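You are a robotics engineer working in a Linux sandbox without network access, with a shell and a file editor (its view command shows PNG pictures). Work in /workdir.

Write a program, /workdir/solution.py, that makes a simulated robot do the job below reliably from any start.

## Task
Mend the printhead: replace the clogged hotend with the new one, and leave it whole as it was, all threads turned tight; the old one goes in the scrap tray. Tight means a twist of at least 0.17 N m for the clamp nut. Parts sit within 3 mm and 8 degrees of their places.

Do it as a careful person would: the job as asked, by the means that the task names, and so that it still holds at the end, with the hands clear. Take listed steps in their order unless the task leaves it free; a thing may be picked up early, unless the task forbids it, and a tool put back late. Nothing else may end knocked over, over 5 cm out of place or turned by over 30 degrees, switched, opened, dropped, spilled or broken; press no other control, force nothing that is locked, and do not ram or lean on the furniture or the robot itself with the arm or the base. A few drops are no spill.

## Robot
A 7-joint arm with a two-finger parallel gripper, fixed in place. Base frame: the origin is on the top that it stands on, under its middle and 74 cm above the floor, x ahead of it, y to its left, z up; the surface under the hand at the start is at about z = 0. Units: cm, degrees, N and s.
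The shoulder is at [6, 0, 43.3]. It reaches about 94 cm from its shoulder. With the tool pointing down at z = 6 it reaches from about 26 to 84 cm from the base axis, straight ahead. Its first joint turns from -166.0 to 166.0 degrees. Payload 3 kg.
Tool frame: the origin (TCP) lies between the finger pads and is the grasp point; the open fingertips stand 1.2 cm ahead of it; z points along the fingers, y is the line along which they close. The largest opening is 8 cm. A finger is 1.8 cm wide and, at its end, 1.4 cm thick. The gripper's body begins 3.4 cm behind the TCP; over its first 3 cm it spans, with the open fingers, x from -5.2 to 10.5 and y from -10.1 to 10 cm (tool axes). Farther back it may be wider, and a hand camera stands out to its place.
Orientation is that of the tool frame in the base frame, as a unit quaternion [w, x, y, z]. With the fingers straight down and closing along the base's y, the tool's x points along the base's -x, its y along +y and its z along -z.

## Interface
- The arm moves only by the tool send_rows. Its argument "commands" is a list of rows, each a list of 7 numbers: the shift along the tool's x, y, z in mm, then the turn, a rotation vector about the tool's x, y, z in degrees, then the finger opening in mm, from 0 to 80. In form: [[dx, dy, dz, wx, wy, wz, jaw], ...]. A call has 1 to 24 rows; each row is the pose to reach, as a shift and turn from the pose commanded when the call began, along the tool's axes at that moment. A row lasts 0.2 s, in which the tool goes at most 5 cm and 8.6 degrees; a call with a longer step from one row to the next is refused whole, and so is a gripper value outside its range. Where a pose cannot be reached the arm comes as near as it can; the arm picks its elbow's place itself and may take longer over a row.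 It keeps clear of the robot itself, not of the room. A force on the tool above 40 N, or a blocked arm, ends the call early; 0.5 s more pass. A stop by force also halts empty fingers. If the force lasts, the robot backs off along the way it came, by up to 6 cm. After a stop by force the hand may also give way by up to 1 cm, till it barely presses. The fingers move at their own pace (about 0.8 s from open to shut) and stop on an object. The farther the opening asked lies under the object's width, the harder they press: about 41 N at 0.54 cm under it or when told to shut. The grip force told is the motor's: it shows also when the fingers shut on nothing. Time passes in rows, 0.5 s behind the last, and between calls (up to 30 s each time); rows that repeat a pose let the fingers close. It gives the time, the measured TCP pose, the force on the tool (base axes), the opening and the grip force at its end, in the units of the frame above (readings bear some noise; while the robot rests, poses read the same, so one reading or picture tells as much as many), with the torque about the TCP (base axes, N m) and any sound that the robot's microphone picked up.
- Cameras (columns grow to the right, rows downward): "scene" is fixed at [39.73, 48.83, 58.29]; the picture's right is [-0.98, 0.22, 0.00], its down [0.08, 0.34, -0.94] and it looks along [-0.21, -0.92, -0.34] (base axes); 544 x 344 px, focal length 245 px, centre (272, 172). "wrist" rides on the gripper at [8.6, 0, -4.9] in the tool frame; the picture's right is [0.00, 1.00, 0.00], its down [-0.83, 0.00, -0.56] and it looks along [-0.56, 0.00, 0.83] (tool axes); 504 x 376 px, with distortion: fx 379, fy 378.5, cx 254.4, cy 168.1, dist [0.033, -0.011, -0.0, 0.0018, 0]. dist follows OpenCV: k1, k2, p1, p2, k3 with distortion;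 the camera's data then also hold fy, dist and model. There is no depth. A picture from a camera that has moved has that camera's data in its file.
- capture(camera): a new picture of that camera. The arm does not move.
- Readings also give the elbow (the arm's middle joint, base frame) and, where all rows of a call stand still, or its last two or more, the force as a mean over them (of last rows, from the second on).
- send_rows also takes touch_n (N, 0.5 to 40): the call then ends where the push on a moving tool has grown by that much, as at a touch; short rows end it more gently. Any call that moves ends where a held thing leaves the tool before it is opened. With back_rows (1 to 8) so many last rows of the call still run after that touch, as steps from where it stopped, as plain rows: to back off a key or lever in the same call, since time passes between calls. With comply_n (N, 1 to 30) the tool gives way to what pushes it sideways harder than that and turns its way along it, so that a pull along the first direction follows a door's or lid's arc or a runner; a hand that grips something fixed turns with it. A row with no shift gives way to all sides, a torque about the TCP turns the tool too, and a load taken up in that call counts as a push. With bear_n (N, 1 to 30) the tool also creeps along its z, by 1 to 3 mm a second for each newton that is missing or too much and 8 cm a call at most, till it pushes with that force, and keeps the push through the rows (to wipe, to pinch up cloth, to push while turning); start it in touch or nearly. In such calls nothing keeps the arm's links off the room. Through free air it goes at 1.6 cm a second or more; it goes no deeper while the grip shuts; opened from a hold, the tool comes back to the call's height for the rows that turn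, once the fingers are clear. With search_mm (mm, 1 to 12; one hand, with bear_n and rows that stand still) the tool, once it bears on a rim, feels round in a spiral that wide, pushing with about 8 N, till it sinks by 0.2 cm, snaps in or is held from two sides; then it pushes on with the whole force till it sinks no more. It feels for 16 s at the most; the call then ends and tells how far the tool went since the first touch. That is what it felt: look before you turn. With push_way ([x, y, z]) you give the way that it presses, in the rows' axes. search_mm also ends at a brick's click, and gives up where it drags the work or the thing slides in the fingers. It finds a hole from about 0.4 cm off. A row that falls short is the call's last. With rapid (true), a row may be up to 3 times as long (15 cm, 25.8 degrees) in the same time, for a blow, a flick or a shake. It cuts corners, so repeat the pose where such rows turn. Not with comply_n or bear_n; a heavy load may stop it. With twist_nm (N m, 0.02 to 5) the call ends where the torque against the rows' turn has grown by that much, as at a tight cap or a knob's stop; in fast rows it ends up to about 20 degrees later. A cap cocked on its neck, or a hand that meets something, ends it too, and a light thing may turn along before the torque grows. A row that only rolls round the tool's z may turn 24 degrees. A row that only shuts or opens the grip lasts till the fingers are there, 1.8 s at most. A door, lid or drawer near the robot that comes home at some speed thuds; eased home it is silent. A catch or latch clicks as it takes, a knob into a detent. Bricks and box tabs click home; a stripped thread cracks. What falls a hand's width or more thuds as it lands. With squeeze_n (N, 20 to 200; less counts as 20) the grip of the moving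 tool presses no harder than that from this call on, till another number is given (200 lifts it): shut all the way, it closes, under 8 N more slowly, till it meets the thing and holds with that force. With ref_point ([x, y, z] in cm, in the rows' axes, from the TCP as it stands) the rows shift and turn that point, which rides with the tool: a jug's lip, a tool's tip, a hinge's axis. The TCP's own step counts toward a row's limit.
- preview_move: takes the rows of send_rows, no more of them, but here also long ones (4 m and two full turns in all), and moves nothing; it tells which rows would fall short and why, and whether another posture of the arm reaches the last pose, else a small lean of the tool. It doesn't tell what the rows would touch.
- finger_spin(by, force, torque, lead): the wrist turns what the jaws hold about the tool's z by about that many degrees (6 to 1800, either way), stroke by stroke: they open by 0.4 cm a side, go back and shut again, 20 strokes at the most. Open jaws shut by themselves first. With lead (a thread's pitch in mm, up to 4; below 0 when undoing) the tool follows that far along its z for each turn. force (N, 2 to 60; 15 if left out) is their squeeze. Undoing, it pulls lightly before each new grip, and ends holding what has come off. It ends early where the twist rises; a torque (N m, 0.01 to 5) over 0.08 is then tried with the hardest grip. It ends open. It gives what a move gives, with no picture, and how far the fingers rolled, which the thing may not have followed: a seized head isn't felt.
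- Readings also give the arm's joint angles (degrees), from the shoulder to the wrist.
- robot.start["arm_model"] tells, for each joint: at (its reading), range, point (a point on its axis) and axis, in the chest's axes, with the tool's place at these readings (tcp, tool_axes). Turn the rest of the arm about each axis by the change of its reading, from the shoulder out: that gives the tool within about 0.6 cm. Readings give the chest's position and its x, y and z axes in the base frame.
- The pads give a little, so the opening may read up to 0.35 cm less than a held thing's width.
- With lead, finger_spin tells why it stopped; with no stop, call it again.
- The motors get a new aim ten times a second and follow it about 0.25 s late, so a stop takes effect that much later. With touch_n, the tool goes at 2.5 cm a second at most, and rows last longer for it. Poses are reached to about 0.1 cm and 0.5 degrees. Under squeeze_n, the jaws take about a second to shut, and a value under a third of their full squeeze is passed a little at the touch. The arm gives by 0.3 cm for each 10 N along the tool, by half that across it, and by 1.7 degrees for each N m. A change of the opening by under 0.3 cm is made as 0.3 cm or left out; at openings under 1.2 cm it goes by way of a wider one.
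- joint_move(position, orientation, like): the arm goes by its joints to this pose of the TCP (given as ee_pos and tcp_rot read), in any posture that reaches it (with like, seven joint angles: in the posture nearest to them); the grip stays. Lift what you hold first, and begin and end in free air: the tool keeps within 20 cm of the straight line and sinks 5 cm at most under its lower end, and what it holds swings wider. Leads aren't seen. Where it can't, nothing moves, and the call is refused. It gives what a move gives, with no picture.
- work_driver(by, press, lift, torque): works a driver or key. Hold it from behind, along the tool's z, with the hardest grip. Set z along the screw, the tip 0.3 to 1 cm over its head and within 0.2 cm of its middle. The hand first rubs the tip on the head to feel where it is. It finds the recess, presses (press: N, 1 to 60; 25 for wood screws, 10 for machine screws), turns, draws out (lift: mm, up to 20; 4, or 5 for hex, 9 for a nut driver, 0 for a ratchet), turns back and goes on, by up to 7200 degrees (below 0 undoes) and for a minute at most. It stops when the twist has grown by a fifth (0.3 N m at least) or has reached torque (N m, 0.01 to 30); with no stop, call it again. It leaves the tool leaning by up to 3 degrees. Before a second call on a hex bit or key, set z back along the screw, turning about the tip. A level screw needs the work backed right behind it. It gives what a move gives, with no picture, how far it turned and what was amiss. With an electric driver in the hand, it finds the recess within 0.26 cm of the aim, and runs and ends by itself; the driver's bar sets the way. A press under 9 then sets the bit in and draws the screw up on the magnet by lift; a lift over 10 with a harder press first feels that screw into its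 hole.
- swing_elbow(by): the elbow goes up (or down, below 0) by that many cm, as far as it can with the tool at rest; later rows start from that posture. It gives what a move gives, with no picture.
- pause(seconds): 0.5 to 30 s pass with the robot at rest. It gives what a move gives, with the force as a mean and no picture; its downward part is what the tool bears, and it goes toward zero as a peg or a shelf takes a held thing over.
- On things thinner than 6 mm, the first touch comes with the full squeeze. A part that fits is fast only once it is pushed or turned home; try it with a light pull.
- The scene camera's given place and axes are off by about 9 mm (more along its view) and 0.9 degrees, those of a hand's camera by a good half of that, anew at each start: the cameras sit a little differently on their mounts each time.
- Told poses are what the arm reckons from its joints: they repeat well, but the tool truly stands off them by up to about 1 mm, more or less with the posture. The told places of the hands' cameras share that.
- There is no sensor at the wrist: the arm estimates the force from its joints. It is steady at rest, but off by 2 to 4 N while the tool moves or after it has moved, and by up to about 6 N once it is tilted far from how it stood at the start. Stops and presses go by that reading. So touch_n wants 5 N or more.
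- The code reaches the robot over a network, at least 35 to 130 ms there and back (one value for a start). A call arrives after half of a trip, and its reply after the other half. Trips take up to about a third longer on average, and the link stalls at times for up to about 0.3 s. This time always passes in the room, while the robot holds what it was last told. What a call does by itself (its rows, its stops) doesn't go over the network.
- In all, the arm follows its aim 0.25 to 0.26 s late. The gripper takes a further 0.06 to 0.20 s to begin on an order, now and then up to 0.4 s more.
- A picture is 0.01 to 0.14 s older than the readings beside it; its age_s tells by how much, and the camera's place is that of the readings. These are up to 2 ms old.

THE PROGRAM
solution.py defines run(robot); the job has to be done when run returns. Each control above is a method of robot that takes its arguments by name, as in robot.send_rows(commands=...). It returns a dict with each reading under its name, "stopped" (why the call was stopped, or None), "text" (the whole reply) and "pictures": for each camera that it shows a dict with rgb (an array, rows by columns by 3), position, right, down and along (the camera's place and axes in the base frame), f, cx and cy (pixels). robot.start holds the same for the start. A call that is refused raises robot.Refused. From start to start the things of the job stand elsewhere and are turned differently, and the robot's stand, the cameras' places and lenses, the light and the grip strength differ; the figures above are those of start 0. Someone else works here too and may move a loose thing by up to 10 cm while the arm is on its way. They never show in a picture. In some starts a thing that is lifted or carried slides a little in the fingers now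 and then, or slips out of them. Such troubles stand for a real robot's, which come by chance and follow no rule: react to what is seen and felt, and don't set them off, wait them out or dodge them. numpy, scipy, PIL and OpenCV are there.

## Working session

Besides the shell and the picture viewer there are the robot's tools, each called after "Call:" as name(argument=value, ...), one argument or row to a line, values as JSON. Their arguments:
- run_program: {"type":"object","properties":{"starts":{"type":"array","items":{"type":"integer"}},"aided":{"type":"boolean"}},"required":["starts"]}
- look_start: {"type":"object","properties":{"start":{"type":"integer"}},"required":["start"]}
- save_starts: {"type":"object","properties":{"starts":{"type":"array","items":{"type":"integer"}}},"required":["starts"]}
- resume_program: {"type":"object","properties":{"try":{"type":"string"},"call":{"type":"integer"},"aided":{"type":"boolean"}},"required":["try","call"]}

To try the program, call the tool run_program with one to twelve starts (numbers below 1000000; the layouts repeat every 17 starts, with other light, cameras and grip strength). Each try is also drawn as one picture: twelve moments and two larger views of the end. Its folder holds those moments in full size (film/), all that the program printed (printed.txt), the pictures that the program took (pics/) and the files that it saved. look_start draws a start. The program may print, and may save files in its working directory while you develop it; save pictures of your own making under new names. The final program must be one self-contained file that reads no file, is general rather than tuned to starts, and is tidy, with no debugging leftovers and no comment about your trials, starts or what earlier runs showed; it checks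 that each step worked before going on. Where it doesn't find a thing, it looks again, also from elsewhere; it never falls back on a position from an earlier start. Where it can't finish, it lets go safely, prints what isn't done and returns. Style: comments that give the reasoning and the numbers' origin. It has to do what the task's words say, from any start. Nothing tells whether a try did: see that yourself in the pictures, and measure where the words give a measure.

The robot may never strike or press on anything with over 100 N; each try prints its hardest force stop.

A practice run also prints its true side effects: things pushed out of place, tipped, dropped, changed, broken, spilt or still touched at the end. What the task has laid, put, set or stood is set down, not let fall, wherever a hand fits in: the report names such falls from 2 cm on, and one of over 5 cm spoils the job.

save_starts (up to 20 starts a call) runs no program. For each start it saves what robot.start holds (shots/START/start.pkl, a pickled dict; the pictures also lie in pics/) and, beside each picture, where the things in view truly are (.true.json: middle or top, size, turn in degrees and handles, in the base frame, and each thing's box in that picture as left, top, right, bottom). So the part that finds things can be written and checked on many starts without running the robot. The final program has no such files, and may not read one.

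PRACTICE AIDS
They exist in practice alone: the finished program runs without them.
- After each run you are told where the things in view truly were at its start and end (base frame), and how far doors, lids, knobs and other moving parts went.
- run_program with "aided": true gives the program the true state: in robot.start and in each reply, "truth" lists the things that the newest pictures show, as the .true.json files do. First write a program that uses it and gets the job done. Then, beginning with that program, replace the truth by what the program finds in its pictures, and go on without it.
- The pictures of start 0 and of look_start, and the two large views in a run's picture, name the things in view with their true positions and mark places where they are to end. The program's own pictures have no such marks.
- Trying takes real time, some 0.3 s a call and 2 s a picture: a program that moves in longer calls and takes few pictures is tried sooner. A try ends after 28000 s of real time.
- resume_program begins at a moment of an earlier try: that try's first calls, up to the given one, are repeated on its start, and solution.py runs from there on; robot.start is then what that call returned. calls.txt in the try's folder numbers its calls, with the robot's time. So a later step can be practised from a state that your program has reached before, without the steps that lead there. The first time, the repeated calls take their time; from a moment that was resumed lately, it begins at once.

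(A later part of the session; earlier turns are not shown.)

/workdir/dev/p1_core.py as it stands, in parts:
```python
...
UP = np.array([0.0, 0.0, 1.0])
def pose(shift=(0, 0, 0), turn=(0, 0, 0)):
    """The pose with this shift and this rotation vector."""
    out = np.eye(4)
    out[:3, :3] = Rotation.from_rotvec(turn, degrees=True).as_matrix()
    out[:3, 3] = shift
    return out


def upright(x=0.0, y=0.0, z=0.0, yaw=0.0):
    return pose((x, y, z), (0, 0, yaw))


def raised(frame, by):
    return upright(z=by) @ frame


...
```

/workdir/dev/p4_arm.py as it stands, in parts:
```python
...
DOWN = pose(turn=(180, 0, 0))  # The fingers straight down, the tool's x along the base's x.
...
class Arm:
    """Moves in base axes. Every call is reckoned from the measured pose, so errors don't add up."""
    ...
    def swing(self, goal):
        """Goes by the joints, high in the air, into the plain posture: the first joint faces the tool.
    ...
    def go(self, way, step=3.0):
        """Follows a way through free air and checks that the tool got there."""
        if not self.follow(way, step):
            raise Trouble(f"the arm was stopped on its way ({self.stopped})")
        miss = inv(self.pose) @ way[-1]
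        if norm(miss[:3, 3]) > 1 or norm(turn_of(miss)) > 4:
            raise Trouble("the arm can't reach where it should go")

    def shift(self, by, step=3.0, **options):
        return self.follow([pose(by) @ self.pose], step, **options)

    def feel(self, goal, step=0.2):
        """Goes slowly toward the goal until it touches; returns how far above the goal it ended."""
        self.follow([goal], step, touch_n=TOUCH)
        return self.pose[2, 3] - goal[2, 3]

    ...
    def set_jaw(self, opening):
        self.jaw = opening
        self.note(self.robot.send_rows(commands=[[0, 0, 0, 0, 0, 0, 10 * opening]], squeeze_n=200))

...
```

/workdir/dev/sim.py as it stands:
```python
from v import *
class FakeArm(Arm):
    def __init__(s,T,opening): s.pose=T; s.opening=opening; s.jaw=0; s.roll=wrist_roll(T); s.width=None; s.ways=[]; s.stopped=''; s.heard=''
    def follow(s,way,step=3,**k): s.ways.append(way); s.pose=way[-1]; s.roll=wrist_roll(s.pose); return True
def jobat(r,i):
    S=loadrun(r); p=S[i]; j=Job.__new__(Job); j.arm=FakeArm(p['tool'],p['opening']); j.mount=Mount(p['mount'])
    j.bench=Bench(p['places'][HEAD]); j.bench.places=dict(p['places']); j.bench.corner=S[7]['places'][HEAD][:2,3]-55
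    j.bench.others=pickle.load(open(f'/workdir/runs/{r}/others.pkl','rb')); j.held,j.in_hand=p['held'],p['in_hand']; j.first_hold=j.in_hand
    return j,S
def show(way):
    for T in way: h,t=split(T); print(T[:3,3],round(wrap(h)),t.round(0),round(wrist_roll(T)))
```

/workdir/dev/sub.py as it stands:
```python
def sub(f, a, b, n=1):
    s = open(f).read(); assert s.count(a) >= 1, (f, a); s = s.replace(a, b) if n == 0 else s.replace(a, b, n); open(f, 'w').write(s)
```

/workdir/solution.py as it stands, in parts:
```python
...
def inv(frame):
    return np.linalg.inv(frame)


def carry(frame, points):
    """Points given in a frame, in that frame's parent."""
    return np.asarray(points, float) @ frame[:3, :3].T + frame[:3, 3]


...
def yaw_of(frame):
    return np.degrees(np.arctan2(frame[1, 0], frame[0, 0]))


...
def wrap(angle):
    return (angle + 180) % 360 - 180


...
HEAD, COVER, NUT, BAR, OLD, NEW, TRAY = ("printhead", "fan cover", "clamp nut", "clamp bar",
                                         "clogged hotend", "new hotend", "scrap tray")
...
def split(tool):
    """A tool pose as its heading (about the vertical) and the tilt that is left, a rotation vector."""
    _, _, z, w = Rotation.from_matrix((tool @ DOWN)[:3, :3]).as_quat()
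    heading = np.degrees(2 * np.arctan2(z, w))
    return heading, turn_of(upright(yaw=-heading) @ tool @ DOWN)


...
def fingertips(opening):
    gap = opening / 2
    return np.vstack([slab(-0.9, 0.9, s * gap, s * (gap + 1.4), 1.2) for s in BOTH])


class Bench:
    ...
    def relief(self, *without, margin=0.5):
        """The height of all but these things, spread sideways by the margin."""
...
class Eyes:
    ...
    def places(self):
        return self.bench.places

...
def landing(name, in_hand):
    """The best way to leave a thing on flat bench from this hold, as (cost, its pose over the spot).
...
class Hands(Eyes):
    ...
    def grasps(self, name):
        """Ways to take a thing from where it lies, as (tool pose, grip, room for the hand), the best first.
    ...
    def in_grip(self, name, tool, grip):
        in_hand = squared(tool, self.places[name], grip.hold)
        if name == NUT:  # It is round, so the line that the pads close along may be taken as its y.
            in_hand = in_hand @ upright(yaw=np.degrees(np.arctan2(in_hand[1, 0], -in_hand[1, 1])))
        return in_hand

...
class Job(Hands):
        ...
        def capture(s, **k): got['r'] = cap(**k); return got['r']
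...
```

```bash
cd /workdir/dev; python3 - <<'E'
from sim import *
j,S=jobat('021_start101',19)
print(S[19]['truth'])
H=j.places[HEAD]; rel=j.bench.relief(NUT)
for tool,grip,room in j.grasps(NUT)[:12]:
    print((inv(H)@tool)[:3,3],round(wrap(split(tool)[0]-yaw_of(H))),split(tool)[1].round(0),round(room,2),round(j.bench.room(rel,carry(tool,fingertips(grip.jaw))),2), round(landing(NUT,j.in_grip(NUT,tool,grip))[0],1))
E
cp ../solution.py /tmp/keep.py; cat > /tmp/probe.py <<'E'
def run(robot):
    for k in range(2):
        r=robot.capture(camera='scene')
        print([(o['name'],o.get('centre'),o.get('tilt')) for o in r['truth']])
        robot.pause(seconds=5)
E
cp /tmp/probe.py ../solution.py; sed -n 44,54p /workdir/runs/021_start110/calls.txt
```

```text
[{'name': 'new hotend', 'centre': [49.5, 9.4, 1.1], 'size': [2.2, 2.2, 6.7], 'yaw': -159.0, 'tilt': 90, 'foot_top_z': [0.0, 2.2]}, {'name': 'clamp bar', 'centre': [62.2, 15.6, 4.6], 'size': [6.7, 1.5, 1.0], 'yaw': -135.0, 'tilt': 0, 'foot_top_z': [4.1, 5.1]}, {'name': 'clamp nut', 'centre': [69.8, 21.9, 0.7], 'size': [2.5, 2.5, 1.4], 'yaw': 57.0, 'tilt': 180, 'foot_top_z': [0.0, 1.4]}, {'name': 'fan cover', 'centre': [47.3, 30.3, 2.9], 'size': [9.2, 5.6, 5.8], 'yaw': -135.0, 'tilt': 0, 'foot_top_z': [0.0, 5.8]}, {'name': 'clogged hotend', 'centre': [60.3, 17.4, 3.3], 'size': [2.2, 2.2, 6.7], 'yaw': -135.0, 'tilt': 90, 'foot_top_z': [2.2, 4.4]}, {'name': 'scrap tray', 'top': [83.4, 35.4, 0.4], 'size': [11.6, 10.6], 'yaw': -135.0}, {'name': 'printhead leaflet', 'centre': [82.1, 1.6, 13.3], 'size': [42.0, 19.3, 26.5], 'yaw': -147.0, 'tilt': 0, 'foot_top_z': [0.0, 26.5]}, {'name': 'scrap tray', 'centre': [83.4, 35.4, 1.3], 'size': [13.0, 12.0, 2.5], 'yaw': -135.0, 'tilt': 0, 'foot_top_z': [0.0, 2.5]}]
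[-9.95  1.77  1.49] -120 [-0. 24. -0.] 0.32 -0.53 16.1
[-9.96  1.75  1.51] -120 [-0. 30.  0.] -0.79 -0.53 14.0
[-10.     1.68   1.49] 60 [ -0. -48.   0.] -0.64 -0.53 15.5
[-9.89  1.75  1.49] -90 [-0. 24.  0.] -1.39 -0.53 16.2
[-9.97  1.72  1.52] -120 [-0. 36. -0.] -1.9 -0.53 13.0
[-9.89  1.73  1.51] -90 [-0. 30.  0.] -1.9 -0.53 14.1
[-9.89  1.7   1.52] -90 [-0. 36.  0.] -2.43 -0.53 13.1
[-9.89  1.67  1.52] -90 [-0. 42.  0.] -2.99 -0.53 12.3
[-9.99  1.7   1.52] -120 [-0. 42.  0.] -2.98 -0.53 12.2
[-10.     1.68   1.49] -120 [-0. 48. -0.] -4.03 -0.53 11.8
[-9.89  1.65  1.49] -90 [-0. 48.  0.] -4.1 -0.53 11.9
[-9.83  1.77  1.49] -60 [-0. 24. -0.] -3.5 -0.53 16.2
44 256.7 s send_rows
45 256.7 s capture
46 258.5 s send_rows
47 259.3 s preview_move
48 259.4 s preview_move
49 259.4 s preview_move
50 261.0 s send_rows
51 262.1 s pause
52 263.2 s send_rows
53 264.0 s send_rows
54 266.3 s send_rows
```

Call:
resume_program(
  try="021_start110",
  call=53,
  aided=true,
)

```text
start 110: the program ran to its end; ended at 275 s after 4 calls; force stops 0; side effects: none; picture: runs/022_start110/film.png
truly, at the start (base frame, cm): new hotend middle [28.2, -31.0, 1.1], turned 155.0 degrees; fan cover middle [50.0, -22.0, 5.1], turned 180.0 degrees; clogged hotend middle [50.0, -20.4, 3.3], turned 180.0 degrees; scrap tray top [79.0, -24.0, 0.4], turned 180.0 degrees
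truly, at the end (base frame, cm): new hotend middle [28.2, -31.0, 1.1], turned 155.0 degrees; clamp bar middle [50.0, -23.0, 4.6], turned 180.0 degrees; fan cover middle [34.0, -9.9, 2.9], turned -180.0 degrees; clogged hotend middle [50.2, -20.4, 3.3], turned 176.0 degrees; scrap tray top [79.0, -24.0, 0.4], turned 180.0 degrees; printhead leaflet middle [54.6, -48.9, 13.3], turned -172.0 degrees; scrap tray middle [79.0, -24.0, 1.3], turned 180.0 degrees
[('new hotend', [28.2, -31.0, 1.1], 90), ('clamp bar', [50.0, -23.0, 4.6], 0), ('fan cover', [34.0, -9.9, 2.9], 0), ('clogged hotend', [50.2, -20.4, 3.3], 90), ('scrap tray', None, None), ('printhead leaflet', [54.6, -48.9, 13.3], 0), ('scrap tray', [79.0, -24.0, 1.3], 0)]
[('new hotend', [28.2, -31.0, 1.1], 90), ('clamp bar', [50.0, -23.0, 4.6], 0), ('fan cover', [34.0, -9.9, 2.9], 0), ('clogged hotend', [50.2, -20.4, 3.3], 90), ('scrap tray', None, None), ('printhead leaflet', [54.6, -48.9, 13.3], 0), ('scrap tray', [79.0, -24.0, 1.3], 0)]
```

```bash
cd /workdir/dev; cat > probe.py <<'E'
def run(robot):
    a=Arm(robot); a.set_jaw(2.4)
    def at(z,turn): return upright(50,-2,z,-90)@DOWN@pose(turn=turn)
    a.swing(upright(50,-2,38,-90)@DOWN)
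    for axis,leans in ((1,(0,10,20,25,30,35,40,50)),(1,(0,-20,-35,-40,-45,-50,-55,-60,-65,-70,-75)),(0,(0,15,20,25,30,40)),(0,(0,-20,-30))):
        out=[]
        for l in leans:
            turn=np.eye(3)[axis]*l
            r=np.radians(l); x=(10.5 if l>0 else -5.2) if axis==1 else np.sign(l)*10.1
            z=max(1.2*np.cos(r)+(0.9 if axis==1 else 2.6)*abs(np.sin(r)), abs(x*np.sin(r))-3.4*np.cos(r))
            zb=-carry(at(0,turn),np.array([[-5.2,0,-3.4],[10.5,0,-3.4],[0,10.1,-3.4],[0,-10.1,-3.4],[0,0,1.2]]))[:,2].min()
            a.go([raised(a.pose,4), at(max(z,zb)+4,turn), at(max(z,zb)+1,turn)])
            a.feel(at(0,turn),step=0.15)
            out.append((l,round(zb,2),round(float(a.pose[2,3]),2),round(a.push)))
            a.shift(UP*3)
        print(axis,[tuple(map(float,o)) for o in out])
        a.shift(UP*8)
E
cat p1_core.py p4_arm.py probe.py > ../solution.py
```

```text
(no output)
```

Call:
run_program(
  starts=[102],
  aided=true,
)

```text
start 102: the program crashed; ended at 162 s after 75 calls; force stops 0; side effects: none; picture: runs/023_start102/film.png
truly, at the start (base frame, cm): new hotend middle [42.4, -30.0, 1.1], turned -142.0 degrees; fan cover middle [55.0, -32.0, 5.1], turned 180.0 degrees; clogged hotend middle [55.0, -30.4, 3.3], turned 180.0 degrees; scrap tray top [84.0, -34.0, 0.4], turned 180.0 degrees; test cube middle [15.0, -66.0, 1.3], turned -160.0 degrees; test cube middle [9.0, -63.0, 1.3], turned -115.0 degrees; printed pot middle [-1.0, -67.0, 3.5], turned 180.0 degrees
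truly, at the end (base frame, cm): fan cover middle [55.0, -32.0, 5.1], turned 180.0 degrees; scrap tray top [84.0, -34.0, 0.4], turned 180.0 degrees
1 [(0.0, 1.2, 1.25, 1.0), (10.0, 1.18, 1.4, 1.0), (20.0, 1.13, 1.47, 2.0), (25.0, 1.09, 1.5, 2.0), (30.0, 1.04, 1.52, 2.0), (35.0, 0.98, 1.55, 2.0), (40.0, 0.92, 1.51, 2.0), (50.0, 1.8, 1.47, 3.0)]
1 [(0.0, 1.2, 1.26, 1.0), (-20.0, 1.13, 1.49, 3.0), (-35.0, 3.24, 1.53, 2.0), (-40.0, 4.14, 2.4, 2.0), (-45.0, 5.02, 3.28, 3.0), (-50.0, 5.86, 4.13, 3.0), (-55.0, 6.65, 5.02, 2.0), (-60.0, 7.39, 5.98, 2.0), (-65.0, 8.08, 7.0, 2.0), (-70.0, 8.7, 7.87, 3.0), (-75.0, 9.26, 8.71, 1.0)]
Traceback (most recent call last):
  File "solution.py", line 336, in run
    a.go([raised(a.pose,4), at(max(z,zb)+4,turn), at(max(z,zb)+1,turn)])
    ~~~~^^^^^^^^^^^^^^^^^^^^^^^^^^^^^^^^^^^^^^^^^^^^^^^^^^^^^^^^^^^^^^^^
  File "solution.py", line 291, in go
    raise Trouble("the arm can't reach where it should go")
<run_path>.Trouble: the arm can't reach where it should go
```

```bash
cd /workdir/dev; python3 - <<'E'
from sub import sub
sub('probe.py',"((1,(0,10,20,25,30,35,40,50)),(1,(0,-20,-35,-40,-45,-50,-55,-60,-65,-70,-75)),(0,(0,15,20,25,30,40)),(0,(0,-20,-30)))","((0,(0,15,20,25,30,35,45)),(0,(0,-20,-30,-40)),(1,(0,50,55,60,65,70,75,80,85)))")
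sub('probe.py',"a.set_jaw(2.4)","a.set_jaw(2.4); import traceback")
sub('probe.py',"        print(axis,[tuple(map(float,o)) for o in out])\n","")
sub('probe.py',"out.append((l,round(zb,2),round(float(a.pose[2,3]),2),round(a.push)))","print(axis,l,round(zb,2),round(float(a.pose[2,3]),2),round(a.push),end=' | ')")
E
cat p1_core.py p4_arm.py probe.py > ../solution.py
```

```text
(no output)
```

Call:
run_program(
  starts=[102],
  aided=true,
)

```text
start 102: the program crashed; ended at 26 s after 14 calls; force stops 0; side effects: none; picture: runs/024_start102/film.png
truly, at the start (base frame, cm): new hotend middle [42.4, -30.0, 1.1], turned -142.0 degrees; fan cover middle [55.0, -32.0, 5.1], turned 180.0 degrees; clogged hotend middle [55.0, -30.4, 3.3], turned 180.0 degrees; scrap tray top [84.0, -34.0, 0.4], turned 180.0 degrees; test cube middle [15.0, -66.0, 1.3], turned -160.0 degrees; test cube middle [9.0, -63.0, 1.3], turned -115.0 degrees; printed pot middle [-1.0, -67.0, 3.5], turned 180.0 degrees
truly, at the end (base frame, cm): fan cover middle [55.0, -32.0, 5.1], turned 180.0 degrees; scrap tray top [84.0, -34.0, 0.4], turned 180.0 degrees
0 0 1.2 1.25 0 | 0 15 1.16 1.9 0 | 0 20 1.13 2.07 0 | Traceback (most recent call last):
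  File "<frozen runpy>", line 203, in _run_module_as_main
  File "<frozen runpy>", line 88, in _run_code
  File "solution.py", line 336, in run
    a.go([raised(a.pose,4), at(max(z,zb)+4,turn), at(max(z,zb)+1,turn)])
    ~~~~^^^^^^^^^^^^^^^^^^^^^^^^^^^^^^^^^^^^^^^^^^^^^^^^^^^^^^^^^^^^^^^^
  File "solution.py", line 291, in go
    raise Trouble("the arm can't reach where it should go")
<run_path>.Trouble: the arm can't reach where it should go
```

```bash
cd /workdir/dev; python3 - <<'E'
from sub import sub
sub('probe.py',"((0,(0,15,20,25,30,35,45)),(0,(0,-20,-30,-40)),(1,(0,50,55,60,65,70,75,80,85)))","((0,(0,25,30,35,45,20)),(0,(0,-25,-30,-40,-20,0)),(1,(0,50,55,60,65,70,75,80,85)))")
sub('probe.py',"return upright(50,-2,z,-90)@DOWN","return upright(56,-2,z,-90 if axis else 180)@DOWN")
sub('probe.py',"a.swing(upright(50,-2,38,-90)@DOWN)","a.swing(upright(56,-2,38,180)@DOWN)")
E
cat p1_core.py p4_arm.py probe.py > ../solution.py
```

```text
(no output)
```

Call:
run_program(
  starts=[102],
  aided=true,
)

```text
start 102: the program ran to its end; ended at 191 s after 78 calls; force stops 1, the hardest at 40 N; side effects: none; picture: runs/025_start102/film.png
truly, at the start (base frame, cm): new hotend middle [42.4, -30.0, 1.1], turned -142.0 degrees; fan cover middle [55.0, -32.0, 5.1], turned 180.0 degrees; clogged hotend middle [55.0, -30.4, 3.3], turned 180.0 degrees; scrap tray top [84.0, -34.0, 0.4], turned 180.0 degrees; test cube middle [15.0, -66.0, 1.3], turned -160.0 degrees; test cube middle [9.0, -63.0, 1.3], turned -115.0 degrees; printed pot middle [-1.0, -67.0, 3.5], turned 180.0 degrees
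truly, at the end (base frame, cm): new hotend middle [42.4, -30.0, 1.1], turned -142.0 degrees; fan cover middle [55.0, -32.0, 5.1], turned 180.0 degrees; clogged hotend middle [55.0, -30.4, 3.3], turned 180.0 degrees; scrap tray top [84.0, -34.0, 0.4], turned 180.0 degrees
0 0 1.2 1.24 2 | 0 25 1.19 2.22 3 | 0 30 2.11 2.37 3 | 0 35 3.01 2.54 2 | 0 45 4.74 4.09 2 | 0 20 1.13 2.09 2 | 0 0 1.2 1.26 2 | 0 -25 1.19 2.27 4 | 0 -30 2.11 2.39 2 | 0 -40 3.89 3.36 1 | 0 -20 1.13 2.1 2 | 0 0 1.2 1.25 4 | 1 0 1.2 1.27 1 | 1 50 1.8 1.46 0 | 1 55 2.31 1.67 1 | 1 60 2.8 2.24 2 | 1 65 3.28 2.84 2 | 1 70 3.72 3.31 2 | 1 75 4.14 3.89 2 | 1 80 4.53 4.31 1 | 1 85 4.88 4.78 1 |
```

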